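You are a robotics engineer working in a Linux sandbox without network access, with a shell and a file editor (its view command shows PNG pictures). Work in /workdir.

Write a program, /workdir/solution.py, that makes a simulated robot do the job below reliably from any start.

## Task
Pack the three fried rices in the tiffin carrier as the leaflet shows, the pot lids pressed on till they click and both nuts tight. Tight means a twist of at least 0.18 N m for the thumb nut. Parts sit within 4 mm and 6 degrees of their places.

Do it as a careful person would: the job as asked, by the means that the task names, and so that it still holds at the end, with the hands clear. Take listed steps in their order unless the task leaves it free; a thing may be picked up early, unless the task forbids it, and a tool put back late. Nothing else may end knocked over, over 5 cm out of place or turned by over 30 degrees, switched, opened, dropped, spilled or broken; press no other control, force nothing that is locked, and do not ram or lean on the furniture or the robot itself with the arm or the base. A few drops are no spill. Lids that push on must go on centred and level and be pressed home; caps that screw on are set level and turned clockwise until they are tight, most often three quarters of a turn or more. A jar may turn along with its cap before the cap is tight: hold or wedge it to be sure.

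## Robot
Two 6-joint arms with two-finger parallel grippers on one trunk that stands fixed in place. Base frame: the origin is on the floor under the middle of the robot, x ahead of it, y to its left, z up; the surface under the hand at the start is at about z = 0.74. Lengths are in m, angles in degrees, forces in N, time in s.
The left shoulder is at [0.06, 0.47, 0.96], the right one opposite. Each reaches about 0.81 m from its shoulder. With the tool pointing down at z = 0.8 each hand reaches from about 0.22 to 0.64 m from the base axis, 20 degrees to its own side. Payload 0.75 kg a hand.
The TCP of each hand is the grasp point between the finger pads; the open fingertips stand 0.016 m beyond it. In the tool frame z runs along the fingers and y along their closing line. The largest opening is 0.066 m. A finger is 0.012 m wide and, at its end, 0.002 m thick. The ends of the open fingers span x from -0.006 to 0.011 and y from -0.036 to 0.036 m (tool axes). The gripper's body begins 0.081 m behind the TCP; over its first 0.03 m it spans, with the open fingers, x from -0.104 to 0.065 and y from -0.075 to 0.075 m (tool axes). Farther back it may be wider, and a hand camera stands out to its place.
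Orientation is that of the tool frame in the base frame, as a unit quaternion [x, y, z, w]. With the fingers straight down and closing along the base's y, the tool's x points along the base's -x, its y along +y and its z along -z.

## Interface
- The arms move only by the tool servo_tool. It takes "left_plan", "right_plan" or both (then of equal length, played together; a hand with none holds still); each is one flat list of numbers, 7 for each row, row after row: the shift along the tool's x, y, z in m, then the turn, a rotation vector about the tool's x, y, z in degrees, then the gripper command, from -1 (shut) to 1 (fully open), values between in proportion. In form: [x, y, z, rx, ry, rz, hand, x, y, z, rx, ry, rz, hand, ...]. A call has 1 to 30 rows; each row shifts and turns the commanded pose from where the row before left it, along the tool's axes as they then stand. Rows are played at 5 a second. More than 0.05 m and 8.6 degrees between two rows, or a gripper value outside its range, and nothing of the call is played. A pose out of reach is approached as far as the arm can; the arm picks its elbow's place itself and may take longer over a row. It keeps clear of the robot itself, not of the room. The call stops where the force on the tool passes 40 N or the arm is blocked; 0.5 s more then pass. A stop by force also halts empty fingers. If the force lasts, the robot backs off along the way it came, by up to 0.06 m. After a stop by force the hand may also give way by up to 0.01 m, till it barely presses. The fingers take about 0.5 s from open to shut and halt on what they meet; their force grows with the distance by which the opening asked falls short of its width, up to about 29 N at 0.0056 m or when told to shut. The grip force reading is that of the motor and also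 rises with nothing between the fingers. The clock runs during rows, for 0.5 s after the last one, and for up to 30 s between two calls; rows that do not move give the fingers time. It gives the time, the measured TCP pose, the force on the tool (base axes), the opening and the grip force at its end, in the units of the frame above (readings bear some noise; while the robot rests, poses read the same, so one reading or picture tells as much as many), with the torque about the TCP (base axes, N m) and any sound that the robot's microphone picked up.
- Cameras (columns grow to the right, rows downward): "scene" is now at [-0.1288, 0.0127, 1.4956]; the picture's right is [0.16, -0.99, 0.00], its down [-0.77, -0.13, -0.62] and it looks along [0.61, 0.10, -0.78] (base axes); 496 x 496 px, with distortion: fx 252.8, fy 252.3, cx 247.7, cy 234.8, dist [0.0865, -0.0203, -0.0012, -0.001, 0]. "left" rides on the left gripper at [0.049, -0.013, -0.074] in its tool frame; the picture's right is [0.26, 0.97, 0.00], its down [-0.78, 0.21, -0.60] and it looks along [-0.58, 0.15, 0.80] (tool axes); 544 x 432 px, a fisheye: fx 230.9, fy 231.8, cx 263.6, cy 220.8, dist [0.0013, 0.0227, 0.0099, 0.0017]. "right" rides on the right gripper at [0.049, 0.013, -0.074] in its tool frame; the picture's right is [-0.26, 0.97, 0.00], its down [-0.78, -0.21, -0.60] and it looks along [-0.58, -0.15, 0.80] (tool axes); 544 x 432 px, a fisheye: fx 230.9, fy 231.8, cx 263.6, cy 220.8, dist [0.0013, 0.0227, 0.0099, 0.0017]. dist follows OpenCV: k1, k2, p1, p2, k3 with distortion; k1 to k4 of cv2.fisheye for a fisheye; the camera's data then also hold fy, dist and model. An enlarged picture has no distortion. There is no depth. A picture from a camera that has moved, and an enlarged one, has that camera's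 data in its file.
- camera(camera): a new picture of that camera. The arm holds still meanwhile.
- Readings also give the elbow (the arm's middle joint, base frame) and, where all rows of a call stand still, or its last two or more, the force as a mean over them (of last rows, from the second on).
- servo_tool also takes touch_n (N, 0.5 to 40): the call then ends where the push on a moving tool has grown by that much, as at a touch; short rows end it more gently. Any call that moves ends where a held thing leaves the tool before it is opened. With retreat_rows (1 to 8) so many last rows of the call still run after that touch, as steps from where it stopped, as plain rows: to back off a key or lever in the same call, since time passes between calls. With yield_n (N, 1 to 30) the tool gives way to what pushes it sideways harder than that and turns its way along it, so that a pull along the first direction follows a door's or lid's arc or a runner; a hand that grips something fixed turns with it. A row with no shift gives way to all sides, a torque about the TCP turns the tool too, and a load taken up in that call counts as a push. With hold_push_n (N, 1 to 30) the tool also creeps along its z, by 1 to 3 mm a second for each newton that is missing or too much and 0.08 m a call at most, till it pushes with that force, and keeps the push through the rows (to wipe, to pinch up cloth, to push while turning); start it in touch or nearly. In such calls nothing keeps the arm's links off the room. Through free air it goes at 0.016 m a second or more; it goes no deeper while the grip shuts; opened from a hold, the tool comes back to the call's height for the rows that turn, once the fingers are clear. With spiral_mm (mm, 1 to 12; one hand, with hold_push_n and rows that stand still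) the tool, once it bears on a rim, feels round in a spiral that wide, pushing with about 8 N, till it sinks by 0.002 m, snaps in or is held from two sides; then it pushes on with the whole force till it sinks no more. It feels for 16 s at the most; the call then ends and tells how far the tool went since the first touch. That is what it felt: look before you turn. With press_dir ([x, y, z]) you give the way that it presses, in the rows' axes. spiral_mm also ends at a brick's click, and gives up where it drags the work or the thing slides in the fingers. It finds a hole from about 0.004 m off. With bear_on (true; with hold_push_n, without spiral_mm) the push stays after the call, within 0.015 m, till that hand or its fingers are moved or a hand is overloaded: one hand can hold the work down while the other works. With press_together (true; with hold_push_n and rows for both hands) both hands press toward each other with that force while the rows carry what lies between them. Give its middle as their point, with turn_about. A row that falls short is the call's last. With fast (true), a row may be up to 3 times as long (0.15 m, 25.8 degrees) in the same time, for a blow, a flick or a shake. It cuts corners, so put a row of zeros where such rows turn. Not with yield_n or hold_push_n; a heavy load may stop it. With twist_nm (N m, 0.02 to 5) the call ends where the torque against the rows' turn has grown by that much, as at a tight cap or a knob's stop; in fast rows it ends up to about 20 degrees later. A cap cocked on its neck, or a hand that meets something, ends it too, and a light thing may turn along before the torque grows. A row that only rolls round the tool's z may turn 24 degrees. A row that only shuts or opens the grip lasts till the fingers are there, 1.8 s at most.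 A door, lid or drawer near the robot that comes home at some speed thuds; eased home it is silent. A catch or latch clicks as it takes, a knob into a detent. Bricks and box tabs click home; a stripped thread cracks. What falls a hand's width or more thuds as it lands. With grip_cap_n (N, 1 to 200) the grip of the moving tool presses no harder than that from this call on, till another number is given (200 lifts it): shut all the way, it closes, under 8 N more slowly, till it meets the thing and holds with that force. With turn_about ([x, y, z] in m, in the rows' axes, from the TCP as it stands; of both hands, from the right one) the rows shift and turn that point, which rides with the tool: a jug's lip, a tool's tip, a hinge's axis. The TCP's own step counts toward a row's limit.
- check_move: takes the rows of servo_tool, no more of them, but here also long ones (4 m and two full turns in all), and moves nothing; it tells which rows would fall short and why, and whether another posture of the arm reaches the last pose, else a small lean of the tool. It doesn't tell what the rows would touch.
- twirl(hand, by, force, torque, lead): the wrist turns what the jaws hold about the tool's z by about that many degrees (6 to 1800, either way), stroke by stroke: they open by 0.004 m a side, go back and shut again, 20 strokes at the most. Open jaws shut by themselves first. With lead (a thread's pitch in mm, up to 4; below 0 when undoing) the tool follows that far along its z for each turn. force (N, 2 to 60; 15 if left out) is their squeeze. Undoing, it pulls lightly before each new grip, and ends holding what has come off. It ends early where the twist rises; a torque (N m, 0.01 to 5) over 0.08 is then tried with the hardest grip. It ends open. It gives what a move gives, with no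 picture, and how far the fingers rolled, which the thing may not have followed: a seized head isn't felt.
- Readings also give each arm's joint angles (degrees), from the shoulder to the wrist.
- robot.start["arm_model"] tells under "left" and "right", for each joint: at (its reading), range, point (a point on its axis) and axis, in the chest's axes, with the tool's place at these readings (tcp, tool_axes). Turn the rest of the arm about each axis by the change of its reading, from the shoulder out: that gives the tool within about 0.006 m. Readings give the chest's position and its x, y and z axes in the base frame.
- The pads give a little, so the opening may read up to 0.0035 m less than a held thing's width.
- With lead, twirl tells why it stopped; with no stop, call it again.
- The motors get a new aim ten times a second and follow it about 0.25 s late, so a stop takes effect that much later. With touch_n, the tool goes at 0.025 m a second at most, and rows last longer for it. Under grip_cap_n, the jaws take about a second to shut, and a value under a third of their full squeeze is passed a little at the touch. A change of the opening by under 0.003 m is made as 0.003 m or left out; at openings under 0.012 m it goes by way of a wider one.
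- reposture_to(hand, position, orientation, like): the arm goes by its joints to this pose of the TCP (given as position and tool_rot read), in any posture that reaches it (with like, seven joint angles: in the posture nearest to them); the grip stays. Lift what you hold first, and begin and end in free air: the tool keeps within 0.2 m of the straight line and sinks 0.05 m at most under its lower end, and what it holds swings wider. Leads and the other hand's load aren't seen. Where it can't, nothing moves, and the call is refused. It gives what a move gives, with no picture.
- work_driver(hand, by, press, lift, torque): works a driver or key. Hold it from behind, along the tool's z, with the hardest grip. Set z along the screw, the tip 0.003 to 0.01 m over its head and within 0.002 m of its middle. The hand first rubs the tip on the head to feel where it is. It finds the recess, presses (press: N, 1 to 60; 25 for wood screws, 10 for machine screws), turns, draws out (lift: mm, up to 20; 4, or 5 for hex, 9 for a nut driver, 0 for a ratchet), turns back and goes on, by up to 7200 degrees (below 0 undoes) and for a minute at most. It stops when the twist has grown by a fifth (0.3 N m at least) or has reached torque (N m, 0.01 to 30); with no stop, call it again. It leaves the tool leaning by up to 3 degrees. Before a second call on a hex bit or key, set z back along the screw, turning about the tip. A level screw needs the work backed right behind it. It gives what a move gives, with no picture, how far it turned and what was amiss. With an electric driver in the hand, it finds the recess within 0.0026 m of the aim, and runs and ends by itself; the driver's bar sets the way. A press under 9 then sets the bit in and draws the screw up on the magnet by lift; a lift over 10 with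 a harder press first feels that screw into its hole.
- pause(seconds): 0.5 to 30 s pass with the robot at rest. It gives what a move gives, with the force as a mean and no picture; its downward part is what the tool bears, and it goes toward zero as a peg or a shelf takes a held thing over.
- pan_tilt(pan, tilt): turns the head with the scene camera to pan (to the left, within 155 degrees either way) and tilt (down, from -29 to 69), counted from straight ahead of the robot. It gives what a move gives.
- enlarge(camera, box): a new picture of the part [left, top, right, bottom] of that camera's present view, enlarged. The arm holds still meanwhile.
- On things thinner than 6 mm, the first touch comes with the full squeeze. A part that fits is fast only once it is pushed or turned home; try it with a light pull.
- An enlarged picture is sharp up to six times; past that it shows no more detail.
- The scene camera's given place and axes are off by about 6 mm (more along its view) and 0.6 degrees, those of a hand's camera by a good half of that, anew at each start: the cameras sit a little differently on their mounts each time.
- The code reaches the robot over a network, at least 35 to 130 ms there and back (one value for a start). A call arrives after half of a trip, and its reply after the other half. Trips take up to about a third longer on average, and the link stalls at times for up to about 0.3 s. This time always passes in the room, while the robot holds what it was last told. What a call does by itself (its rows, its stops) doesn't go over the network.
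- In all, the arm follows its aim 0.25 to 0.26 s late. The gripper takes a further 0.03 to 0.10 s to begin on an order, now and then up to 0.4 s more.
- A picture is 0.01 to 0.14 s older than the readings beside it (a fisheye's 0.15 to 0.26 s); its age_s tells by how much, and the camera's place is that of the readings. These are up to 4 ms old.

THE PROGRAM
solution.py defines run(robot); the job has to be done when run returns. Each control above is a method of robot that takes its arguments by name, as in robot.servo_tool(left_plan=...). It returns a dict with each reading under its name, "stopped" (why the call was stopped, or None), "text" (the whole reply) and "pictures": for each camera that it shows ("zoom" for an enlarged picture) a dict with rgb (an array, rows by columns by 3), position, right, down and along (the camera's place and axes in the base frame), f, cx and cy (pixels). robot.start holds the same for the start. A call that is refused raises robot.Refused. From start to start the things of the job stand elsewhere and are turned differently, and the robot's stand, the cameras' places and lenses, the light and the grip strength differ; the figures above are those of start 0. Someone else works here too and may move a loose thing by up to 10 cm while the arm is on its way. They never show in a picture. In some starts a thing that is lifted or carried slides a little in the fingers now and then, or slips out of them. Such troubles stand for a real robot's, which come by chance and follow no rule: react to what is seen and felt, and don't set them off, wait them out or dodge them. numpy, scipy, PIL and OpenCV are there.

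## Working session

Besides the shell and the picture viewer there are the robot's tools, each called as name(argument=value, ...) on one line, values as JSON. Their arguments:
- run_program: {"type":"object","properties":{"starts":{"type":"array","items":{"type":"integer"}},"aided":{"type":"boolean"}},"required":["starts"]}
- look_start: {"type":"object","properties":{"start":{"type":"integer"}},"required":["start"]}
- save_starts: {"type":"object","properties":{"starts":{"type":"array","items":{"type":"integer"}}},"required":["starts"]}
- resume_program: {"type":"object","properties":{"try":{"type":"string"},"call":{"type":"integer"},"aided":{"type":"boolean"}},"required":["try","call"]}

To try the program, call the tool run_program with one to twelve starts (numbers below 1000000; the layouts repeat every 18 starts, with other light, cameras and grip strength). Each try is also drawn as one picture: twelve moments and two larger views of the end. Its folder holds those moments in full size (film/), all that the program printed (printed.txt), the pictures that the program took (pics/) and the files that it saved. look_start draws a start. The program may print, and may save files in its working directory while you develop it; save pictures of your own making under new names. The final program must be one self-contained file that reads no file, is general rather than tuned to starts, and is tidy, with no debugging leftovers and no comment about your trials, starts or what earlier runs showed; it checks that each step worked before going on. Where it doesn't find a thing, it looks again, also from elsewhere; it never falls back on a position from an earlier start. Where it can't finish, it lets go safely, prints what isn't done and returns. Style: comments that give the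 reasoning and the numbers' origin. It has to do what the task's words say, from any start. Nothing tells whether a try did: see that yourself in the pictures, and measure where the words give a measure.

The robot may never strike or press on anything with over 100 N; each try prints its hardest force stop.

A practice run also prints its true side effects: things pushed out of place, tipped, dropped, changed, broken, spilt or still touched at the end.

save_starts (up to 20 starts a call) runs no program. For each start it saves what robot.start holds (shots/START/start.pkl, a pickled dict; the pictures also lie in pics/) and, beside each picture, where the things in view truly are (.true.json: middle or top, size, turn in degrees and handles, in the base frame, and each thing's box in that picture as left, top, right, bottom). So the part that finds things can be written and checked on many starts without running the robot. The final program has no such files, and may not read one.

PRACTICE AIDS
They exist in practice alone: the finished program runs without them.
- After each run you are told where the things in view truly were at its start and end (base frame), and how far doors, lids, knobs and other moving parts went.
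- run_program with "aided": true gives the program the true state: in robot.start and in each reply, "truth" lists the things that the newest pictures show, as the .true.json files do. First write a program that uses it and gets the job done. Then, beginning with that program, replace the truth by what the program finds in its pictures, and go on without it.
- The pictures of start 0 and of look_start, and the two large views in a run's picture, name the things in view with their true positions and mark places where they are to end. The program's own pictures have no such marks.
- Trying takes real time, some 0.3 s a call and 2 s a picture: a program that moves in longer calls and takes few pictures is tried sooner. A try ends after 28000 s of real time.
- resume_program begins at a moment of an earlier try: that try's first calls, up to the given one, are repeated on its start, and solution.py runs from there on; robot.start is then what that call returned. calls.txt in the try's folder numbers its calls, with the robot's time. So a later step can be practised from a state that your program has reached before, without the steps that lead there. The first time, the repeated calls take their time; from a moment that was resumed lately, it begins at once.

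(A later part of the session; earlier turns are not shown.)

```bash
cd /workdir; cat src/00_head.py src/10_geometry.py src/50_arm.py src/60_cell.py
```

```text
from collections import namedtuple
from functools import lru_cache, partial
from itertools import product

import cv2
import numpy as np
from scipy.spatial import ConvexHull
from scipy.spatial.transform import Rotation

PIXEL_ORIGIN = 0.5
# ---------------------------------------------------------------- geometry
MM = 0.001
UP = np.array([0.0, 0.0, 1.0])
rad, deg, norm = np.radians, np.degrees, np.linalg.norm


def rot_x(a):
    c, s = np.cos(a), np.sin(a)
    return np.array([[1, 0, 0], [0, c, -s], [0, s, c]])


def rot_y(a):
    c, s = np.cos(a), np.sin(a)
    return np.array([[c, 0, s], [0, 1, 0], [-s, 0, c]])


def rot_z(a):
    c, s = np.cos(a), np.sin(a)
    return np.array([[c, -s, 0], [s, c, 0], [0, 0, 1]])


def rot(vector):
    """Rotation matrix of a rotation vector."""
    return cv2.Rodrigues(np.array(vector, float))[0]


def rotvec(R):
    return Rotation.from_matrix(R).as_rotvec()


def pose(p=(0, 0, 0), R=None):
    T = np.eye(4)
    T[:3, 3] = p
    if R is not None:
        T[:3, :3] = R
    return T


def inv(T):
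    return pose(-T[:3, :3].T @ T[:3, 3], T[:3, :3].T)


def apply(T, points):
    return np.asarray(points, float) @ T[:3, :3].T + T[:3, 3]


def shifted(T, shift):
    return pose(T[:3, 3] + shift, T[:3, :3])


def twisted(T, twist, centre=None):
    """T moved by a twist (shift, rotation vector about centre), in base axes."""
    centre = T[:3, 3] if centre is None else centre
    R = rot(twist[3:])
    return pose(centre + twist[:3] + R @ (T[:3, 3] - centre), R @ T[:3, :3])


def twist_to(A, B):
    """The twist about A's origin that takes pose A to pose B."""
    return np.r_[B[:3, 3] - A[:3, 3], rotvec(B[:3, :3] @ A[:3, :3].T)]


def unit(v):
    v = np.asarray(v, float)
    return v / np.maximum(norm(v, axis=-1, keepdims=True), 1e-12)


def cross(a, b):
    """np.cross without its overhead."""
    return np.stack([a[..., 1] * b[..., 2] - a[..., 2] * b[..., 1],
                     a[..., 2] * b[..., 0] - a[..., 0] * b[..., 2],
                     a[..., 0] * b[..., 1] - a[..., 1] * b[..., 0]], -1)


def align(a, b):
    """The smallest rotation that takes direction a to direction b."""
    axis = cross(a, b)
    return rot(unit(axis) * np.arctan2(norm(axis), a @ b))


def yaw_of(T):
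    return np.arctan2(T[1, 0] - T[0, 1], T[0, 0] + T[1, 1])


def tilt_of(T):
    return np.arccos(np.clip(T[2, 2], -1, 1))


def wrap(a, period=2 * np.pi):
    return (a + period / 2) % period - period / 2


def heading(a):
    return np.array([np.cos(a), np.sin(a), 0.0])


def raised(T, height):
    return shifted(T, UP * height)


def blend(A, B, step, turn=rad(6)):
    """Poses on the straight way from A to B, without A, at most step and turn apart."""
    twist = twist_to(A, B)
    n = int(max(norm(twist[:3]) / step, norm(twist[3:]) / turn)) + 1
    return [twisted(A, twist * k / n) for k in range(1, n + 1)]
# ---------------------------------------------------------------- the arms
# Lengths and ranges follow robot.start["arm_model"]. The ranges are cut back so that
# neither the elbow nor the wrist comes near its straight position.
UPPER_ARM, FOREARM, HAND = np.array([0.06, 0, 0.3]), 0.3, 0.1997
RANGE = rad([[-170, -95, 33, -160, 18, -165], [170, 62, 168, 160, 118, 165]])
FRICTION = rad([0.13, 1.05, 0.35, 0.07, 0.18, 0.07])    # how far a moving joint trails its aim
STIFFNESS = np.array([43, 265, 227, 78, 37, 10.0])      # N m per rad, as on arms of this type
# How far the true hand may lie from its readings (standard deviations):
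PASSING = spread(1.5, 0.35)     # the part that is new once the arm has moved
ERRORS = np.r_[rad([1.5, 1.5, 2, 3, 2, 2.5]),           # joint offsets
               rad([0.2, 0.3, 0.5, 1.0, 1.0, 0.1]),     # sag per N m of gravity
               rad(np.full(12, 0.3)),                   # once a turn, as from an eccentric gear
               spread((9, 9, 6), 0.4),                  # the shoulder's seat, with the map's own error
               spread(1.5, 0.3),                        # the hand's seat
               PASSING]


class Trouble(Exception):
    """A step went otherwise than planned, so the scene has to be looked at anew."""

    def __init__(self, text, unseen=None):
        super().__init__(text)
        self.unseen = unseen    # the thing that was not where it was thought to be


class Arm:
    """One arm. q holds its joint readings, T the best estimate of the true tool pose.

    A Kalman filter learns the difference from the hand camera's pictures.
    """

    def __init__(self, robot, name):
        self.robot, self.name = robot, name
        self.shoulder = np.array([0.06, 0.47 if name == "left" else -0.47, 0.96])
        self.errors, self.cov = np.zeros(len(ERRORS)), np.diag(ERRORS ** 2)
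        self.friction, self.calibrated = FRICTION.copy(), False
        self.opening = 66.0                 # as asked, in mm
        self.held = None                    # the thing in the hand
        self.grip = self.anchor = None      # its pose in the tool frame: as last seen, and as taken
        self.snaps = 0                      # how many snaps were heard during this arm's moves
        self.read(robot.start)
        self.aim, self.q_seen = self.fk(self.q), self.q

    def links(self, q):
        """The tool's pose, and a point on each joint's axis with that axis."""
        upper = rot_z(q[0]) @ rot_y(q[1])
        fore = upper @ rot_y(q[2])
        rolled = fore @ rot_z(q[3])
        R = rolled @ rot_y(q[4]) @ rot_z(q[5])
        elbow = self.shoulder + upper @ UPPER_ARM
        wrist = elbow + fore[:, 2] * FOREARM
        return (pose(wrist + R[:, 2] * HAND, R), np.array([self.shoulder, self.shoulder, elbow, wrist, wrist, wrist]),
                np.array([UP, upper[:, 1], upper[:, 1], fore[:, 2], rolled[:, 1], R[:, 2]]))

    def fk(self, q):
        return self.links(q)[0]

    def jacobian(self, q):
        T, points, axes = self.links(q)
        return np.vstack([cross(axes, T[:3, 3] - points).T, axes.T])

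    def ik(self, T):
        """Joint angles with the elbow up. Out of reach, the elbow comes out straight."""
        w = T[:3, 3] - T[:3, 2] * HAND - self.shoulder
        upper, d = norm(UPPER_ARM), norm(w)
        azimuth, drop = np.arctan2(w[1], w[0]), np.arctan2(np.hypot(w[0], w[1]), w[2])
        a, b = (np.arccos(min(1, (u * u + d * d - v * v) / (2 * u * d))) for u, v in ((upper, FOREARM), (FOREARM, upper)))
        shoulder = drop - a - np.arctan2(UPPER_ARM[0], UPPER_ARM[2])
        M = (rot_z(azimuth) @ rot_y(drop + b)).T @ T[:3, :3]
        return np.array([azimuth, shoulder, drop + b - shoulder, np.arctan2(M[1, 2], M[0, 2]),
                         np.arctan2(np.hypot(M[0, 2], M[1, 2]), M[2, 2]), np.arctan2(M[2, 1], -M[2, 0])])

    def strain(self, T, slack=0):
        """How awkward a pose is for the arm: 0 is easy, inf is out of range by over slack degrees."""
        q = self.ik(T)
        room = np.minimum(q - RANGE[0], RANGE[1] - q)
        return np.inf if room.min() < -rad(slack) else (np.maximum(1 - room / rad(25), 0) ** 2).sum() + 0.1 * q[5] ** 2

    # ---- from readings to true poses
    def effects(self, q):
        """How the errors act: on the joints, and as a further twist of the tool."""
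        T, points, axes = self.links(q)
        p, R = T[:3, 3], T[:3, :3]
        # Guessed masses (kg) of upper arm, forearm, hand and load; the filter scales them.
        masses = [(0.8, 1, 0.4 * points[1] + 0.6 * points[2]), (0.75, 2, 0.55 * points[2] + 0.45 * points[3]),
                  (0.9, 5, 0.6 * points[3] + 0.4 * p), (0.25 * (self.held is not None and self.held.kind == "tier"), 5, p)]
        gravity = sum(9.8 * m * (np.arange(6) <= last) * cross(at - points, axes)[:, 2] for m, last, at in masses)
        on_joints = np.hstack([np.diag(v) for v in (np.ones(6), gravity, np.sin(q), np.cos(q))])
        at_shoulder = np.eye(6)
        at_shoulder[:3, 3:] = cross(np.eye(3), p - self.shoulder).T
        return on_joints, np.hstack([at_shoulder, np.kron(np.eye(2), R), np.eye(6)])

    def true_pose(self, q):
        on_joints, on_tool = self.effects(q)
        return twisted(self.fk(q + on_joints @ self.errors[:24]), on_tool @ self.errors[24:])

    def reading_for(self, T):
        q = self.ik(T @ inv(self.T) @ self.fk(self.q))
        for _ in range(3):
            q = self.ik(self.fk(q) @ inv(self.true_pose(q)) @ T)
        return q

    def doubt(self):
        """Covariance of the tool's pose now. Call it once before each learn()."""
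        keep = np.ones(len(ERRORS))
        keep[-6:] = 0.95 * np.exp(-norm(self.q - self.q_seen) / rad(60))
        self.errors = self.errors * keep
        self.cov = self.cov * np.outer(keep, keep) + np.diag((1 - keep ** 2) * ERRORS ** 2)
        self.q_seen = self.q
        self.place(self.q)
        on_joints, on_tool = self.effects(self.q)
        self.H = np.hstack([self.jacobian(self.q + on_joints @ self.errors[:24]) @ on_joints, on_tool])
        return self.H @ self.cov @ self.H.T

    def learn(self, T, cov):
        """Take in a fit that began from doubt() and ended at pose T with covariance cov."""
        before = self.H @ self.cov @ self.H.T
        gain = self.cov @ self.H.T @ np.linalg.inv(before)
        for _ in range(2):
            self.errors = self.errors + gain @ twist_to(self.true_pose(self.q), T)
        self.cov = self.cov - gain @ (before - cov) @ gain.T
        self.place(self.q)

    def forget(self, share):
        """Drop a share of what was learnt, in case a wrong fit has crept in."""
        self.errors = (1 - share) * self.errors
        self.cov = (1 - share) * self.cov + share * np.diag(ERRORS ** 2)
        self.place(self.q)

    def place(self, q):
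        self.q, self.T = q, self.true_pose(q)
        if self.held:
            self.held.T = self.T @ self.grip

    def read(self, reply):
        self.reply, self.width = reply, reply[self.name + "_width"] / MM
        self.snaps += any(sound in str(reply.get("heard")) for sound in ("snap", "click"))
        self.place(self.ik(pose(reply[self.name + "_position"], Rotation.from_quat(reply[self.name + "_tool_rot"]).as_matrix())))

    # ---- moving
    def send(self, aims, **options):
        """Play a list of joint aims. Returns why the robot stopped early, or None."""
        rows, ends = [], []
        for q in aims:
            for T in blend(ends[-1] if ends else self.aim, self.fk(q), 0.049, rad(8.4)):
                step = inv(ends[-1] if ends else self.aim) @ T
                rows.append([*step[:3, 3], *deg(rotvec(step[:3, :3])), self.opening / 33 - 1])
                ends.append(T)
        for k in range(0, len(rows), 30):
            self.read(self.robot.servo_tool(**{self.name + "_plan": np.ravel(rows[k:k + 30]).tolist()}, **options))
            self.aim = ends[k:k + 30][-1]
            if self.reply["stopped"] or "out of reach" in self.reply["text"]:
                self.aim = self.fk(self.q)
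                return self.reply["stopped"] or "out of reach"
        return None

    def follow(self, path, free=True, force=(0, 0, 0), **options):
        """Take the true tool along a list of poses, pushing with force (N) on the way.

        Each joint's aim runs ahead by what its friction eats, and returns to the
        middle at the end. After a move through free air the remaining miss corrects
        both that lead and the remembered aim.
        """
        qs = np.array([self.q] + [self.reading_for(T) for T in path])
        way, aims = np.zeros(6), []
        for before, q in zip(qs, qs[1:]):
            way = np.where(np.abs(q - before) > rad(0.02), np.sign(q - before), way)
            lead = way * self.friction + self.jacobian(q)[:3].T @ force / STIFFNESS
            aims += [q + lead] if aims else [before + lead, q + lead]
        stopped = self.send(aims + aims[-1:] + [qs[-1]], **options)
        if stopped and free:
            raise Trouble(f"the {self.name} arm: {stopped}")
        if free:
            miss = self.q - qs[-1]
            chance = np.clip(miss, -rad(0.35), rad(0.35))       # so much may be mere stick and slip
            self.aim = self.fk(self.q - 0.65 * chance)
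            self.friction = np.clip(self.friction - 0.4 * way * chance * FRICTION / FRICTION.max(), 0.6 * FRICTION, 1.4 * FRICTION)
        return stopped

    def line(self, T, step=0.012, **options):
        return self.follow(blend(self.T, T, step), **options)

    def miss(self, T, points=(TIPS,), height=0.3):
        """The largest miss of some points (tool frame); that in height counts less."""
        return norm((apply(self.T, points) - apply(T, points)) * [1, 1, height], axis=1).max()

    def settle(self, T, tolerance=0.9 * MM, points=(TIPS,), step=0.012, height=0.3):
        """Go straight to T and correct by the readings till it is met."""
        for _ in range(4):
            if self.miss(T, points, height) < tolerance:
                break
            self.line(T, step)
            tolerance *= 1.15

    def roll(self, angle, opening, step=22.5, **options):
        """Set the fingers, then turn the last joint alone, so that the hand stays where it is.
        A positive angle (degrees) is clockwise from above. Returns why it stopped early, or None."""
        n, hand, self.opening = int(np.ceil(abs(angle) / step)), [opening / 33 - 1], opening
        rows = ([0] * 6 + hand) * 2 + ([0] * 5 + [angle / n] + hand) * n
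        self.read(self.robot.servo_tool(**{self.name + "_plan": rows}, **options))
        self.aim = self.fk(self.q) if self.reply["stopped"] else self.aim @ pose(R=rot_z(rad(angle)))
        return self.reply["stopped"]

    @property
    def twist(self):
        """The torque (N m) with which the work resists a clockwise turn."""
        return self.reply[self.name + "_wrist_torque"][2]

    def set_fingers(self, opening):
        """Open or shut (mm) where the hand is."""
        self.opening = opening
        self.send([self.ik(self.aim)] * 2)
# ---------------------------------------------------------------- seeing and finding the way
CLEAR = 0.02            # the room that the hand keeps on its way


def tool_at(point, azimuth, lean=0.0, bank=0.0):
    """The tool pose with the fingertips at point. They lean forward, toward azimuth, about
    their closing line, and are banked about the forward line."""
    R = rot_z(azimuth) @ rot_x(bank) @ rot_y(np.pi - lean)
    return pose(point - R @ TIPS, R)


class Room:
    """Tells how far a hand, or a thing, would be from a set of things."""

    def __init__(self, things):
        self.things = [(t.shape, inv(t.T)) for t in things]
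        clouds = [t.cloud for t in things]
        self.cloud = np.vstack(clouds)
        self.low, self.high = (np.array([f(c, 0) for c in clouds]) for f in (np.min, np.max))

    def points_gap(self, points, far):
        gap = far
        for k in np.flatnonzero(((self.low < points.max(0) + far) & (self.high > points.min(0) - far)).all(1)):
            near = points[((points > self.low[k] - gap) & (points < self.high[k] + gap)).all(1)]
            if len(near):
                gap = min(gap, self.things[k][0].distance(apply(self.things[k][1], near)).min())
        return gap

    def gap(self, shape, T, far=CLEAR):
        points = apply(T, shape.cloud)
        gap = self.points_gap(points, far)
        near = self.cloud[((self.cloud > points.min(0) - gap) & (self.cloud < points.max(0) + gap)).all(1)]
        return min(gap, shape.distance(apply(inv(T), near)).min()) if len(near) else gap

    def arm_gap(self, arm, T):
        """For all but the fingers. Less 4 mm, as it is less well known where these parts are."""
        elbow, wrist = arm.links(arm.ik(T))[1][2:4]
        forearm = self.points_gap(np.linspace(wrist, elbow, 8), CLEAR + 0.04) - 0.04
        return min(forearm, self.gap(BODY, T, CLEAR + 4 * MM) - 4 * MM)


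class Cell:
    """The robot and what it knows of the table."""

    def __init__(self, robot):
        self.robot = robot
        self.arms = [Arm(robot, "left"), Arm(robot, "right")]
        self.things = []        # all that has been found, the board too
        self.carrier = []       # the frame, then the parts that are packed in it
        self.board = self.head = None       # head is the head camera's view, once it is set
        # Walls are kept clear of, but not looked for. Till the board is found, all the room
        # up to the tips of the rods counts as one; then comes the robot's own trunk.
        unknown, trunk = Shape(), Shape()
        unknown.box((150, 900), (-700, 800), (700, 945))
        trunk.box((-200, 155), (-300, 300), (500, 840))
        self.walls = [Thing("wall", pose(), unknown), Thing("wall", pose(), trunk)]
        for arm in self.arms:
            self.find_mount(arm, View(robot.start["pictures"][arm.name]))

    @staticmethod
    def find_mount(arm, view):
        """Where the hand camera truly sits in the tool frame, from the fingers in its picture."""
        given = inv(arm.fk(arm.q)) @ view.T
        hand, found = Thing("hand", pose(), fingers(round(arm.width))), []
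        for start in [np.zeros(3), *(np.eye(3) * 5 * MM), *(np.eye(3) * -5 * MM)]:
            view.T = given
            freedom = Freedom([view], view.T[:3, 3], spread(5, 0.35))
            fit = Fit([view], [hand], [freedom])
            fit.move_to(np.linalg.solve(freedom.root, np.r_[start, 0, 0, 0]))
            fit.search(800).refine()
            found.append((fit.score - 0.003 * fit.x @ fit.x, view.T))
        arm.mount = max(found, key=lambda f: f[0])[1]

    def set_board(self, board):
        """With the board come the table and the leaflet that stands behind it."""
        around = Shape()
        around.box((-400, 600), (-700, 900), (-100, -9))
        around.box((190, 300), (-270, 270), (-9, 350))
        self.board, self.walls[0] = board, Thing("wall", board.T, around)

    def standing(self):
        return [t for t in self.things if all(t is not arm.held for arm in self.arms)]

    def loose(self, kind=None, colour=None):
        return [t for t in self.things if t not in self.carrier and t is not self.board
                and kind in (None, t.kind) and colour in (None, t.colour)]

    def room(self, *without, beside=None):
        """All that stands, but for some things, and the hand of the arm beside with its load."""
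        things = [t for t in self.standing() + self.walls if t not in without]
        if beside:
            things += [Thing("hand", beside.T, shape) for shape in (BODY, fingers(round(beside.width)))]
            things += [beside.held] if beside.held else []
        return Room(things)

    def close_up(self, camera, view, centre, radius):
        """An enlarged picture of a ball in the view, or None where it lies too far out."""
        uv = view.project(np.array([centre]))[0]
        half = max(view.f[0] * radius / norm(centre - view.T[:3, 3]), 32)
        if not view.shows(uv[None], 10)[0] or (view.model == "fisheye" and norm(uv - view.centre) + 1.4 * half > 240):
            return None
        box = np.clip(np.r_[uv - half, uv + half], 0, [view.width, view.height] * 2).round().astype(int)
        return View(self.robot.enlarge(camera=camera, box=box.tolist())["pictures"]["zoom"], view.T)

    def look(self, arm, *targets, close=(), loose=(3, 2), helper=None, afar=()):
        """Take a picture with the hand camera, and fit to it what the hand holds, the
        hand itself and the targets, which may have moved by loose (mm, degrees).

        close and afar list balls (centre, radius) for the hand's and the head's camera to enlarge.
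        With a helper, that arm's camera looks too, and takes the close ones. Returns the fit."""
        arms, held = [arm, helper] if helper else [arm], [arm.held] if arm.held else []
        hands, wide, views, moving = [], [], [], []
        for a in arms:
            doubt = a.doubt()
            own = [View(self.robot.camera(camera=a.name)["pictures"][a.name], a.T @ a.mount)]
            own += [v for v in (self.close_up(a.name, own[0], *ball) for ball in close if a is arms[-1]) if v]
            hands.append(Thing("hand", a.T, fingers(max(0, round(a.width)))))
            moving.append(Freedom(hands[-1:] + own + held * (a is arm), a.T[:3, 3], doubt))
            wide, views = wide + own[:1], views + own
        heads = [v for v in (self.close_up("scene", self.head, *ball) for ball in afar) if v]
        for view in heads:
            view.screens = [Thing("hand", arm.T, BODY)]
        views, everything = views + heads, self.standing() + held + hands
        groups = [[t] for t in self.loose() if t in self.standing()] + [self.carrier]
        sought = [g for g in groups if set(g) & set(targets)]

        def in_hand(scale):
            """The pads keep a thing centred and square to them, but it can swing about the closing line."""
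            axes, swing = np.kron(np.eye(2), hands[0].T[:3, :3]), 1.5 if arm.held.kind in SMALL else 3
            sizes = scale * spread((1.5, 0.5, 1.5), (1.5, swing, 2))
            return Freedom(held, apply(hands[0].T, TIPS), axes @ np.diag(sizes ** 2) @ axes.T)

        def on_board(group, shift, turn):
            rise, tilt = (0.1, 0.01) if group is self.carrier else (0.5, 0.1) if group[0].level else (shift, 1.5 * turn)
            if group[0].kind in CUTLERY and tilt_of(group[0].T) < rad(20):      # it stands in a hole, with some play
                shift, rise, tilt = shift / 3, shift / 4, turn / 2
            return Freedom(group, group[0].p, spread((shift, shift, rise), (tilt, tilt, turn)))

        def fit_held(grip, scale):
            arm.held.T = hands[0].T @ grip
            fit = Fit(views, held, [in_hand(scale)], everything).search(1000).refine()
            return fit, inv(hands[0].T) @ arm.held.T

        stages = [Fit([v], self.standing(), [m], everything).search().refine((3.0, 1.5)) for v, m in zip(wide, moving)]
        if held:
            # Starting from the pose in which it was taken keeps small errors from adding up.
            # Only where another pose fits clearly better has the thing slid in the fingers.
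            usual, slid = fit_held(arm.anchor, 1), fit_held(arm.grip, 3)
            if slid[0].score > usual[0].score + 0.07:
                arm.anchor = slid[1]
                usual = fit_held(arm.anchor, 1)
            arm.held.T = hands[0].T @ usual[1]
            stages.append(usual[0])
        for group in sought:
            Fit(views, group, [on_board(group, *loose)], everything).search(1000).refine((3.0, 1.5))
        # At last all of it together, so that the errors of the map do not bend the hand's pose.
        x, mapped = np.concatenate([s.x for s in stages]), {t: t.T for g in groups if g not in sought for t in g}
        for stage in stages[:len(arms)]:
            stage.move_to(0 * stage.x)
        if held:
            arm.held.T = hands[0].T @ arm.anchor
            stages[-1].freedoms[0].centre = apply(hands[0].T, TIPS)
        freedoms = [s.freedoms[0] for s in stages] + [on_board(g, *(loose if g in sought else (0.8, 0.5))) for g in groups]
        freedoms += [Freedom([v], v.T[:3, 3], spread(0.5, 0.04)) for v in heads]
        fit = Fit(views, self.standing() + held, freedoms, hands)
        fit.move_to(np.r_[x, np.zeros(len(fit.x) - len(x))])
        fit.refine((2.5,) * len(heads) + (1.5, 1.0, 0.7))
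        for thing, T in mapped.items():
            thing.T = T
        if held:
            arm.grip = inv(hands[0].T) @ arm.held.T
        for a, hand, freedom in zip(arms, hands, moving):
            a.learn(hand.T, freedom.cov)
        return fit

    def sight(self, arm, thing, loose=(3, 2), least=0.35, **seeing):
        """Like look, but the thing has to show. If it does not, it is looked for farther round."""
        before = {t: t.T for t in self.standing()}
        for doubt in (loose, (9, 6)):
            fit = self.look(arm, thing, loose=doubt, **seeing)
            if fit.share(self.carrier if thing in self.carrier else [thing]) >= least:
                return fit
            for t, T in before.items():
                t.T = T
        raise Trouble(f"the {thing} is not seen where it was", thing)

    @staticmethod
    def awkward(arm, T, rise, opening=0, room=None, slack=0):
        """The cost of working at tool pose T and up to rise over it. It is inf where the
        arm's range, or 2 mm of room, is missed by over slack (degrees, mm)."""
        poses = [raised(T, h) for h in np.linspace(0, rise, 2 + int(rise / 0.05))]
        cost = max(arm.strain(P, slack) for P in poses)
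        if room and cost < np.inf:
            tips = min(room.gap(fingers(opening), P) for P in poses)
            rest = min(room.arm_gap(arm, P) for P in poses)
            cost += np.inf if min(tips, rest) < (2 - slack) * MM else 2 * (1 - min(2 * tips, rest) / CLEAR) ** 2
        return cost

    @staticmethod
    def arch(arm, start, goal, level, radius):
        """A way from start to goal: up to level, round the shoulder within radius, and down."""
        def drawn_in(T, radius):
            wrist = T[:3, 3] - T[:3, 2] * HAND - arm.shoulder
            out = norm(wrist[:2]) - min(radius, np.sqrt(max(0.597 ** 2 - wrist[2] ** 2, 0)))
            return shifted(T, -max(out, 0) * unit(wrist * [1, 1, 0]))

        ups = [[drawn_in(P, 1) for P in [T] + blend(T, raised(T, level - T[2, 3]), 0.03)] for T in (start, goal)]
        A, B = (drawn_in(up[-1], radius) for up in ups)
        a, b = (T[:3, 3] - arm.shoulder for T in (A, B))
        a, b = (np.array([np.arctan2(v[1], v[0]), norm(v[:2])]) for v in (a, b))
        # Turning about the vertical keeps a load level. The joints tell which way round it goes.
        change, turn = arm.ik(B) - arm.ik(A), B[:3, :3] @ A[:3, :3].T
        spin = change[0] - change[5] + wrap(yaw_of(turn) - change[0] + change[5])
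        rest = rotvec(rot_z(-spin) @ turn)
        n = int(max(norm((b - a) * [0.55, 1]) / 0.035, (abs(spin) + norm(rest)) / rad(7.5))) + 1
        across = []
        for s in np.arange(1, n + 1) / n:
            azimuth, out = a + s * (b - a)
            p = np.r_[(arm.shoulder + out * heading(azimuth))[:2], level]
            across.append(drawn_in(pose(p, rot_z(s * spin) @ rot(s * rest) @ A[:3, :3]), 1))
        path = [start]
        for T in ups[0][1:] + [A] + across + ups[1][:0:-1] + [goal]:
            if np.abs(T - path[-1]).max() > 1e-5:
                path += blend(path[-1], T, 0.04, rad(8))
        return path[1:] or [goal]

    def other(self, arm):
        return self.arms[arm is self.arms[0]]

    def gaps(self, arm, opening):
        """A function that tells the room round this arm and its load at a tool pose."""
        room = self.room(beside=self.other(arm))
        shape = fingers(round(arm.width if arm.held else max(arm.width, opening)))

        def gap(T):
            load = room.gap(arm.held.shape, T @ arm.grip) if arm.held else CLEAR
            return min(load, room.gap(shape, T), room.arm_gap(arm, T))
        return gap

    def route(self, arm, goal, opening):
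        """The lowest arch to goal that keeps clear of everything, or None. Where the
        way straight up is barred, it begins or ends with a short step aside."""
        gap = self.gaps(arm, opening)
        ends = [(T, gap(T)) for T in (arm.T, goal)]

        def clear(T):   # near its ends, the way need only be as clear as they are
            return gap(T) >= min(CLEAR, *(g + 0.15 * norm(T[:2, 3] - E[:2, 3]) for E, g in ends)) - 3 * MM

        def passable(path):
            qs = np.array([arm.ik(T) for T in path])
            within = (qs[1:] > RANGE[0] - rad(6)).all() and (qs[1:] < RANGE[1] + rad(6)).all()
            return within and np.abs(np.diff(qs, axis=0)).max() < rad(35) and all(clear(T) for T in path[1::2] + path[::2])

        def by_way_of(A, B):
            first, last = (blend(*pair, 0.015) if pair[0] is not pair[1] else [] for pair in ((arm.T, A), (B, goal)))
            rises = np.arange(-int(abs(A[2, 3] - B[2, 3]) / 0.03), 10) * 0.03
            for rise, radius in sorted(product(rises, (0.6, 0.5, 0.4, 0.3)), key=lambda c: abs(c[0]) + (c[0] < 0) - 0.5 * c[1]):
                path = first + self.arch(arm, A, B, max(A[2, 3], B[2, 3]) + rise, radius) + last
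                if passable([arm.T] + path):
                    return path
            return None

        def doors(T):
            steps = np.random.default_rng(0).normal([0, 0, 0.02, 0, 0, 0], [0.04, 0.04, 0.02, 0, 0, rad(12)], (60, 6))
            found = [D for D in (twisted(T, step) for step in steps) if passable([T] + blend(T, D, 0.012))]
            return [T] + sorted(found, key=lambda D: 2 * MM * min(arm.strain(raised(D, 0.04)), 5) - gap(D) - gap(raised(D, 0.05)))[:3]

        path = by_way_of(arm.T, goal)
        for pair in () if path else list(product(doors(arm.T), doors(goal)))[:0:-1]:
            path = path or by_way_of(*pair)
        return path

    def travel(self, arm, goal, opening=None):
        """Go to goal. The other arm makes way first, unless it is at work."""
        if not self.other(arm).held and norm(goal[:2, 3] - arm.shoulder[:2]) > 0.25:
            self.park(self.other(arm))
        opening = arm.opening if opening is None else opening
        path = self.route(arm, goal, opening)
        if not path:
            raise Trouble(f"no clear way for the {arm.name} arm")
        arm.opening = opening
        arm.follow(path)

    def park(self, arm):
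        """Beside the robot, where the hand is out of the other's way and of the head's view."""
        place = tool_at(np.array([0.25, 1.17 * arm.shoulder[1], 1.04]), 0.0)
        if norm(arm.T[:3, 3] - place[:3, 3]) > 0.04:
            self.travel(arm, place)
```

```bash
cd /workdir; cat src/80_job.py
```

```text
# ---------------------------------------------------------------- the job
NUT_SEAT = 174.8                                   # on the handle's bar
NUT_OPEN, NUT_LIGHT = 34, 22.5                     # openings that clear a nut, and that hold it with about 15 N


def at(x, y, z):
    return pose(np.array([x, y, z]) * MM)


class Job(Handling):
    snaps = 0       # how many had been heard when the last pot went in

    # ---- bringing the frame within reach of both hands
    def in_the_way(self, goal):
        """What the frame would touch on its straight way to goal, and the ground that it covers."""
        swept = np.vstack([self.frame.cloud, apply(goal, self.frame.shape.cloud)])
        clearance = self.clearance([swept])
        return [t for t in self.loose() if clearance(t.cloud).min() < (9 if t.kind == "lid" else 13) * MM], swept

    def nut_strain(self, T):
        """How hard it is for each hand to stand upright over the rod on its side."""
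        return sum(self.awkward(arm, tool_at(apply(T, [0, side * ROD * MM, 0.18]), -side * np.pi / 2), 0.03)
                   for arm, side in zip(self.arms, (1, -1)))

    def bring_frame_near(self):
        nearest = self.board.p[0] - 0.1       # there the frame still stands wholly on the board
        goals = [at(x, y, BOARD_TOP / MM) for x in range(390, 445, 10) for y in range(-20, 45, 10) if x * MM > nearest]
        goals.sort(key=lambda T: self.nut_strain(T) + 8 * norm(T[:2, 3] - [0.39, 0])
                   + sum(1.5 if t.kind == "lid" else 0.5 for t in self.in_the_way(T)[0]))
        if any(norm(twist_to(self.frame.T, goal) * [1, 1, 0, 0, 0, 0.1]) < 8 * MM for goal in goals[:10]):
            return
        for goal in goals[:10]:
            moves = self.plan_clearing(goal)
            if moves is not None:
                for move in moves:
                    self.set_aside(*move)
                return self.drag(goal)
        raise Trouble("no room for the frame within reach")

    def plan_clearing(self, goal):
        """The moves that make way for the frame and leave everything where a hand can
        still get at it, or None. They are only thought through here."""
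        things, swept = self.in_the_way(goal)
        swept = np.vstack([swept + 6 * MM * heading(a) for a in range(6)])
        real, moves = {t: t.T for t in self.things}, []
        try:
            for thing in sorted(self.loose(), key=lambda t: ["handle", "lid", t.kind].index(t.kind)):
                later = partial(self.pick_later, goal, thing)
                if thing in things or norm(thing.p - goal[:3, 3]) < 0.25 and thing.kind not in CUTLERY and not later(thing.T):
                    found = self.find_spot(thing, later, keep_free=[swept])
                    if not found:
                        return None
                    moves.append((thing, *found))
                    thing.T = found[1]
            return moves
        finally:
            for thing, T in real.items():
                thing.T = T

    def pick_later(self, goal, thing, start):
        """The Plan to lift a thing from start when the full carrier will stand at goal."""
        real = self.things
        self.things = [t for t in real if t is not self.frame] + [Thing("frame", goal)]
        self.things += [Thing("tier", goal @ at(0, 0, z)) for z in TIERS.values()]
        plan, self.things = self.plan(thing, start, start, 0.03), real
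        return plan

    def drag(self, goal):
        """Pinch the frame's ring and pull it over the board. The ring is taken where
        the pull passes through the frame's middle of weight, so that it does not swing round."""
        frame = self.frame
        way, weight = unit(goal[:3, 3] - frame.p), np.array([0.015, 0, 0])
        own = Room([Thing("frame", pose())])
        choices = [(cost + 4 * (1 - way @ frame.T[:3, :3] @ unit((apply(G, TIPS) - weight) * [1, 1, 0])) * 4, G)
                   for cost, G in grasps("frame")
                   if min(own.gap(BODY, raised(G, h)) for h in (0, 0.03)) > 9 * MM and own.gap(fingers(16), raised(G, 0.012)) > 6 * MM]
        plan = self.plan(frame, frame.T, goal, 0.03, choices)
        if not plan:
            raise Trouble("the frame cannot be reached")
        arm = plan.arm
        self.grab(arm, frame, plan.grasp)
        for _ in range(8):
            rest = twist_to(frame.T, goal)
            if norm(rest[:2]) < 4 * MM and abs(rest[5]) < rad(4):
                break
            before, share = arm.T, min(1, 0.045 / norm(rest[:2]))
            target = twisted(arm.T, rest * [share, share, 0, 0, 0, 0.7], frame.p)
            target[2, 3] = (frame.T @ plan.grasp)[2, 3]
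            arm.line(target, 0.006, free=False, force=2.5 * unit(rest[:3] * [1, 1, 0]))
            frame.T = shifted(frame.T, (apply(arm.T, TIPS) - apply(before, TIPS)) * [1, 1, 0])
            self.sight(arm, frame, loose=(6, 5))
            if arm.width < 2:
                raise Trouble("the frame slipped out of the fingers")
        arm.set_fingers(HOLDS["frame"].opening)
        arm.line(raised(arm.T, 0.03))
        self.look(arm, frame)
        if self.nut_strain(frame.T) == np.inf:
            raise Trouble("the frame is not within reach")

    # ---- fitting a part
    def part(self, kind, colour=None, cost=lambda thing: 0):
        """The thing of this kind that a former try was busy with, else the one that suits best."""
        found = self.loose(kind, colour)
        if not found:
            raise Trouble(f"the {Thing(kind, None, colour=colour)} is not found")
        return self.bound[0] if self.bound and self.bound[0] in found else min(found, key=cost)

    def sits(self, thing, seat, rise=0):
        """Whether the map shows a thing at its seat, or up to rise (mm) over it: well within the 4 mm and
        6 degrees allowed. A nut so near its seat can only be on the rod, so there twice as much will do."""
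        off, slack = inv(self.frame.T @ seat) @ thing.T, 2 if thing.kind == "nut" else 1
        return norm(off[:3, 3] - UP * np.clip(off[2, 3], 0, rise * MM)) < slack * 3.5 * MM and tilt_of(off) < slack * rad(4)

    def fetch(self, thing, seat, approach, choices=None, arms=None):
        """Take a thing so that it can be brought to its seat (in the frame's axes), by way of
        the board if no single grasp will do. Returns the arm that holds it."""
        def onward(start):
            return self.plan(thing, start, self.frame.T @ seat, approach, choices, arms)

        def within_reach(start):
            return self.plan(thing, start, start, 0, arms=arms)

        self.bound = (thing, seat, approach)
        for _ in range(3):
            # A small thing that lies askew is set down flat first, so that the fingers can take it squarely.
            askew = tilt_of(thing.T) > rad(6) and thing.kind in SMALL
            plan = None if askew else onward(thing.T)
            if plan or thing.kind in CUTLERY:
                break
            found = self.find_spot(thing, onward, arms)
            if not found and (askew or not within_reach(thing.T)):
                found = self.find_spot(thing, within_reach, arms)
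            if not found:
                break
            self.set_aside(thing, *found)
        if not plan:
            raise Trouble(f"no way to bring the {thing} to its place")
        self.take(plan.arm, thing, plan.grasp)
        return plan.arm

    def bring(self, arm, seat, approach):
        """Carry what the hand holds over its seat. Returns the seat turned as suits the hand."""
        return inv(self.frame.T) @ self.carry(arm, self.frame.T @ seat, approach)

    def insert(self, arm, seat, gates, points, **seeing):
        """Lower what the hand holds toward its seat, past gates: the heights (mm) over the seat
        at which its points could catch on something. Each pass is checked in a picture."""
        thing, tried = arm.held, []

        def tool(height, aside=np.zeros(3), turn=0):
            return shifted(self.frame.T @ seat @ pose(R=rot_z(turn)), UP * height * MM + aside) @ inv(arm.grip)

        def height():
            return (apply(inv(self.frame.T @ seat) @ thing.T, points) - points)[:, 2].max() / MM

        def feel(depth, size):
            """Bearing lightly on the rim, it is led round, and turned to and fro if it has two holes."""
            a = np.linspace(0, 1, 21)
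            swing = rad(0.9) * size * np.sin(7 * np.pi * a) * (len(points) > 1)
            heights = np.interp(a, (0, 0.3), (min(height(), depth + 8), depth))
            return [tool(h, size * (0.4 + 1.8 * s) * MM * heading(4 * np.pi * s), turn) for h, s, turn in zip(heights, a, swing)] + [tool(depth)]

        for _ in range(24):
            if self.sight(arm, self.frame, loose=(2, 1.5), **seeing).support[thing] < 0.3:
                raise Trouble(f"the {thing} is not seen in the hand")
            ahead = [g for g in gates if height() > g - min(3.5, g / 2)]
            if not ahead:
                return
            gate, held_points = max(ahead), apply(arm.grip, points)
            tries, resting, depth = tried.count(gate), height() < gate + 2.5, max(gate - 7, -2)
            if tries == 6:
                break
            if resting and tries % 2 == 0:
                arm.line(raised(arm.T, 9 * MM), 0.005)
                continue
            if not resting:
                far = arm.miss(tool(gate + 7), held_points) > 4 * MM
                arm.settle(tool(gate + 7), 0.9 * MM, held_points)
                if far:
                    continue
            tried.append(gate)
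            if len(points) == 1:
                arm.line(tool(depth), 0.004, free=False)
            if height() > depth + 4:
                arm.follow(feel(depth, 1 + 0.15 * tries), free=False)
        raise Trouble(f"the {thing} does not go in")

    def lower(self, arm, seat, beyond):
        """Go the rest of the way, till the seat bears the thing. Returns False if it hangs
        on the way, which shows in how far the soft arm stays behind."""
        goal = self.frame.T @ seat @ inv(arm.grip)
        for T in blend(arm.T, raised(goal, 0.01), 0.025) if arm.T[2, 3] > goal[2, 3] + 0.02 else ():
            if arm.line(T, 0.008, free=False) or arm.T[2, 3] > T[2, 3] + 8 * MM:
                return False
        arm.line(raised(goal, -beyond), 0.005, free=False)
        return arm.T[2, 3] < goal[2, 3] + 5 * MM

    def seat_it(self, arm, seat, gates, points=((0, 0, 0),), beyond=4 * MM, short=0, **seeing):
        """Put what the hand holds in its seat, or short (mm) of it, and let go."""
        for _ in range(3):
            self.insert(arm, seat, gates, np.array(points) * MM, **seeing)
            if self.lower(arm, raised(seat, short * MM), beyond):
                return self.let_go(arm)
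            arm.line(raised(arm.T, 8 * MM), 0.005)
        raise Trouble(f"the {arm.held} hangs on its way down")

    def check_seated(self, arm, thing, seat, **seeing):
        """A part that was let go must show level at its seat. A tier that hangs on a rod gets up to 0.4."""
        thing.T, thing.level = self.frame.T @ seat, True
        fit = self.look(arm, thing, loose=(1.5, 2), **seeing)
        if fit.support[thing] < (0.5 if thing.kind == "tier" else SURE) or not self.sits(thing, seat):
            raise Trouble(f"the {thing} is not seen in its place", thing)

    def packed(self, thing, seat):
        """From now on it counts as a piece of the carrier. Only a pot has some play there, in its well."""
        off = (inv(self.frame.T @ seat) @ thing.T)[:3, 3] * [1, 1, 0] * (thing.kind in ("pot", "cap"))
        thing.T = self.frame.T @ seat @ pose(off)
        self.carrier.append(thing)

    def pack(self, thing, z, gates, points=((0, 0, 0),), approach=None):
        seat, approach = at(0, 0, z), (approach or gates[0] + 14) * MM
        if not self.sits(thing, seat):
            arm = self.fetch(thing, seat, approach)
            seat = self.bring(arm, seat, approach)
            # From the hand, one of two holes is mostly hidden. The head sees both.
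            afar = [(apply(self.frame.T, UP * 0.13), 0.14)] * (len(points) > 1)
            self.seat_it(arm, seat, gates, points, afar=afar)
            self.check_seated(arm, thing, seat, afar=afar)
        self.packed(thing, seat)

    def pack_tier(self, colour):
        # Its lugs, 40 mm up, have to pass the rods' tips and then their shoulders.
        z = TIERS[colour]
        self.pack(self.part("tier", colour), z, [188 - 40 - z, 171 - 40 - z], [(0, k * ROD, 40) for k in BOTH])

    def pack_pot(self, colour):
        self.pack(self.part("pot", colour), TIERS[colour] + 6, [22], approach=50)
        self.snaps = sum(arm.snaps for arm in self.arms)

    def pack_lid(self):
        self.pack(self.part("lid"), 140.5, [5.5], approach=20)

    def pack_handle(self):
        self.pack(self.part("handle"), 171, [17], [(0, k * ROD, 0) for k in BOTH])

    def pack_cap(self):
        pot = self.carrier[-1]
        seat = inv(self.frame.T) @ pot.T @ at(0, 0, 28.2)
        cap = self.part("cap", cost=lambda t: norm(t.p[:2] - pot.p[:2]) + 0.1 * tilt_of(t.T))

        def clicked():
            return sum(arm.snaps for arm in self.arms) > self.snaps

        if self.sits(cap, seat, 2):
            _, arm, grasp = self.plan(cap, cap.T, cap.T, 0) or (0, None, None)
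            if arm is None:
                raise Trouble("the pot lid cannot be reached")
            self.travel(arm, raised(cap.T @ grasp, 0.025), 0)
        else:
            arm = self.fetch(cap, seat, 24 * MM)
            seat = self.bring(arm, seat, 24 * MM)
            self.seat_it(arm, seat, [6.5], beyond=0)
            arm.set_fingers(0)
        self.check_seated(arm, cap, raised(seat, MM))
        # The shut fingertips press on its middle, harder each time, till it is heard to snap.
        R = arm.T[:3, :3]
        press = pose(apply(cap.T, [0, 0, cap.shape.high[2] + 4.5 * MM * norm(R[:2, 2])]) - R @ TIPS, R)
        arm.settle(raised(press, 6 * MM), 1.2 * MM)
        for force in (6, 12, 18, 24, 28):
            if clicked() or arm.line(raised(press, -4 * MM), 0.004, free=False, force=-force * UP):
                break
        arm.line(raised(press, 0.025))
        self.check_seated(arm, cap, seat)
        if not clicked():
            raise Trouble("the pot lid did not click")
        self.packed(cap, seat)

    # ---- the thumb nuts
    def pack_nut(self, side):
        arm, seat = self.arms[side < 0], at(0, side * ROD, NUT_SEAT)
        nut = self.part("nut", cost=lambda t: norm(t.p[:2] - arm.shoulder[:2]))
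        if self.sits(nut, seat, 9):
            self.travel(arm, raised(self.over_rod(seat), 0.035), NUT_OPEN)
        else:
            upright = [(cost, grasp @ pose([1.5 * MM, 0, 0])) for cost, grasp in grasps("nut", [0])]
            self.start_nut(self.fetch(nut, seat, 32 * MM, upright, [arm]), seat)
        self.screw_down(arm, nut, seat)
        self.packed(nut, seat)

    def start_nut(self, arm, seat):
        """Bear lightly on the rod's tip, 13 mm over the seat. Sliding round, the nut finds the
        thread and sinks by the 5.5 mm of its collar."""
        nut = arm.held
        seat = seat @ pose(R=rot_z(yaw_of(self.over_rod(seat, 0) @ arm.grip @ inv(self.frame.T @ seat))))

        def tool(height, turn):
            return self.frame.T @ seat @ pose(UP * height * MM, rot_z(rad(turn))) @ inv(arm.grip)

        def height():
            self.look(arm, self.frame, close=[(nut.p, 0.035)], loose=(2, 1.5))
            return (nut.p[2] - (self.frame.T @ seat)[2, 3]) / MM

        self.travel(arm, tool(32, 45))
        for _ in range(4):
            for _ in range(2):
                height()
                arm.settle(tool(20, 45), 0.8 * MM, [arm.grip[:3, 3]])
            if not arm.line(tool(6, 45), 0.004, free=False):
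                arm.follow([tool(np.interp(a, (-45, 45), (3, 6)), a) for a in np.linspace(45, -45, 13)], free=False)
            if height() < 10:
                arm.held = None
                return arm.set_fingers(NUT_OPEN)
            arm.line(tool(10, 55), free=False)      # turned back first, in case the thread has taken after all
            arm.line(tool(22, 55), 0.005)
        raise Trouble("the nut does not go on its rod")

    def over_rod(self, seat, turn=45):
        """The tool pose with the wrist's axis over a rod and the fingertips 5 mm over the handle's bar.
        Within 45 degrees either way the fingers keep clear of the handle's post."""
        azimuth = yaw_of(self.frame.T) - np.sign(seat[1, 3]) * np.pi / 2 + rad(turn)
        return tool_at(apply(self.frame.T @ seat, UP * 5 * MM), azimuth) @ pose([TIPS[0] - MM, 0, 0])

    def screw_down(self, arm, nut, seat):
        """Run the nut down in quarter turns and tighten it. It has up to 8 mm to go, at 1 mm a turn."""
        height = np.clip((nut.p[2] - (self.frame.T @ seat)[2, 3]) / MM, 0, 8)

        def measure():
            nut.T, nut.level = self.frame.T @ raised(seat, height * MM), False
            fit = self.look(arm, self.frame, nut, close=[(nut.middle, 0.035)], loose=(2, 1))
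            if fit.support[nut] < 0.3 or not self.sits(nut, seat, 9):
                raise Trouble("the nut is not seen on its rod", nut)
            return (nut.p[2] - (self.frame.T @ seat)[2, 3]) / MM

        def take_place():
            measure()
            arm.settle(self.over_rod(seat), 1.0 * MM, [TIPS * UP])

        for _ in range(12):
            take_place()
            for _ in range(5):
                stopped = arm.roll(90, NUT_LIGHT, twist_nm=0.12)
                if stopped:
                    arm.set_fingers(NUT_OPEN)
                    break
                arm.roll(-90, NUT_OPEN)
                height = max(height - 0.25, 0)
            if "torque" in str(stopped) or height == 0:
                take_place()
                tight = self.tighten(arm)
                arm.set_fingers(NUT_OPEN)
                if tight:
                    height = 0
                    if measure() > 3.5:
                        raise Trouble("the nut jams before it is down")
                    return arm.line(raised(arm.T, 0.035))
        raise Trouble("the nut does not get tight")

    @staticmethod
    def tighten(arm):
        """Turn on in small steps with the full grip. Returns False if the nut still runs freely.
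        The torque reading holds some 0.05 N m of friction and 0.025 N m of noise, so 0.18 N m
        are sure from one reading of 0.33, or from a run of readings that average 0.24."""
        arm.set_fingers(0)
        readings, turned = [], 0
        while turned < 80:
            step = 1.5 if max(readings[-2:], default=0) > 0.12 else 4
            arm.roll(step, 0)
            readings, turned = readings + [arm.twist], turned + step
            if readings[-1] >= 0.33 or len(readings) >= 10 and np.mean(readings[-10:]) >= 0.24:
                return True
            if turned > 40 and step == 4 and readings[-1] < 0.12:
                break
        return False

    # ---- the cutlery
    def watch(self, arm, point):
        """Bring the camera of this arm to where it sees a point from close by, from its own side."""
        room, options, side = self.room(beside=self.other(arm)), [], np.sign(arm.shoulder[1])
        for bearing, distance, azimuth, lean in product(rad([45, 60, 80, 100]), (0.14, 0.18, 0.23, 0.28),
                                                        rad(np.arange(-150, 0, 15)), rad([25, 35, 45, 55])):
            eye = point + distance * unit(heading(side * bearing) + 0.9 * UP)
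            R = tool_at(eye, side * azimuth, lean)[:3, :3]
            T = pose(eye - R @ arm.mount[:3, 3], R)
            sight = apply(inv(T), point)
            off_axis = np.arccos(unit(sight - arm.mount[:3, 3]) @ arm.mount[:3, 2])
            if off_axis < rad(38) and not fingers(66).hides(np.array([sight]), arm.mount[:3, 3], -6 * MM)[0]:
                options.append((self.awkward(arm, T, 0.03, 66, room) + 10 * distance + abs(bearing - np.pi / 2), T))
        for cost, T in sorted(options, key=lambda o: o[0])[:8]:
            if cost < np.inf and self.route(arm, T, 66):
                self.travel(arm, T, 66)
                return arm
        return None

    def stow(self, kind, y):
        """Stand a stick or the paddle in its hole in the holder, which is 66 mm deep. Where the
        hand cannot go so low beside the carrier, the thing slides the last 25 mm by itself."""
        seat, gate, arm = at(82, y, 4), 66, self.arms[bool(self.arms[1].held)]
        stops = {short: (raised(seat, short * MM), (gate + 18 - short) * MM) for short in (0, 25)}

        @lru_cache(None)
        def cost(thing, short):
            goal, rise = self.frame.T @ stops[short][0], stops[short][1]
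            best = self.best_turn(arm, goal, rise) if arm.held else self.plan(thing, thing.T, goal, rise)
            return best[0] + short / 25 if best else np.inf

        thing = arm.held or self.part(kind, cost=lambda t: min(cost(t, short) for short in stops))
        if not self.sits(thing, seat):
            if not arm.held:
                arm = self.fetch(thing, *stops[min(stops, key=partial(cost, thing))])
                cost.cache_clear()
            short = min(stops, key=partial(cost, thing))
            seat, hole = raised(self.bring(arm, *stops[short]), -short * MM), apply(self.frame.T, [0.082, y * MM, 0.07])
            self.bound, helper = (thing, seat, 4 * MM), self.watch(self.other(arm), hole)
            self.seat_it(arm, seat, [gate], beyond=0, short=short, close=[(hole + UP * 0.01, 0.035)], helper=helper)
            thing.T = self.frame.T @ seat
            self.sight(arm, thing, loose=(5, 5), least=0.3, helper=helper)      # it leans a little in its hole
        self.carrier.append(thing)

    # ---- when a step goes wrong
    def free_hands(self, keep=CUTLERY):
        """Let go of what is clamped, set down what is carried, and get clear. Cutlery
        would not stand on the board, so it stays in the hand for the next try."""
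        for arm in self.arms:
            arm.forget(0.02)
            if arm.held:
                arm.set_fingers(0)
                if not self.grips(arm, arm.held):
                    self.lose(arm.held)
                    arm.held = None
                elif arm.held.kind not in keep:
                    self.put_back(arm)
            if not arm.held and arm.opening < arm.width - 1:
                arm.set_fingers(min(66, arm.width + 10))
            if arm.T[2, 3] < 0.98:
                arm.line(raised(arm.T, 0.035), free=False)

    def attempt(self, name, step):
        """Do a step. After trouble the hands are freed, the scene is surveyed anew and the step is taken up again."""
        self.fresh, self.bound, unseen = False, None, None
        for tries in range(7):
            try:
                if tries:
                    self.free_hands()
                    self.survey(unseen)
                    unseen = None
                step()
                return True
            except (Trouble, self.robot.Refused) as trouble:
                print(f"{name}: {trouble}")
                unseen = getattr(trouble, "unseen", None) or unseen
        return False

    def set_down_here(self, arm):
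        """The last resort: go straight down till something bears the load, and let go."""
        while arm.held and arm.held.cloud[:, 2].min() > BOARD_TOP - 9 * MM:
            T = raised(arm.T, -0.015)
            if arm.line(T, 0.005, free=False) or arm.T[2, 3] > T[2, 3] + 8 * MM:
                break
        if arm.held:
            self.let_go(arm)

    def withdraw(self, failed):
        """End with empty hands, clear of everything."""
        actions = [partial(self.free_hands, ())] * failed
        for action in actions + [partial(act, arm) for act in (self.set_down_here, self.park) for arm in self.arms]:
            try:
                action()
            except (Trouble, self.robot.Refused) as trouble:
                print(f"withdrawing: {trouble}")


def run(robot):
    job = Job(robot)
    steps = [("finding the parts", job.survey), ("bringing the frame within reach", job.bring_frame_near)]
    for colour in TIERS:
        steps += [(f"the {colour} tier", partial(job.pack_tier, colour)), (f"the {colour} pot", partial(job.pack_pot, colour)),
                  (f"the {colour} pot's lid", job.pack_cap)]
    steps += [("the carrier lid", job.pack_lid), ("the handle", job.pack_handle),
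              ("the left nut", partial(job.pack_nut, 1)), ("the right nut", partial(job.pack_nut, -1)),
              ("the first chopstick", partial(job.stow, "stick", 30)), ("the second chopstick", partial(job.stow, "stick", 8)),
              ("the paddle", partial(job.stow, "paddle", -26))]
    while steps and job.attempt(*steps[0]):
        steps.pop(0)
    job.withdraw(failed=bool(steps))
    print("Not done: " + ", ".join(name for name, _ in steps) if steps else "The carrier is packed.")
```

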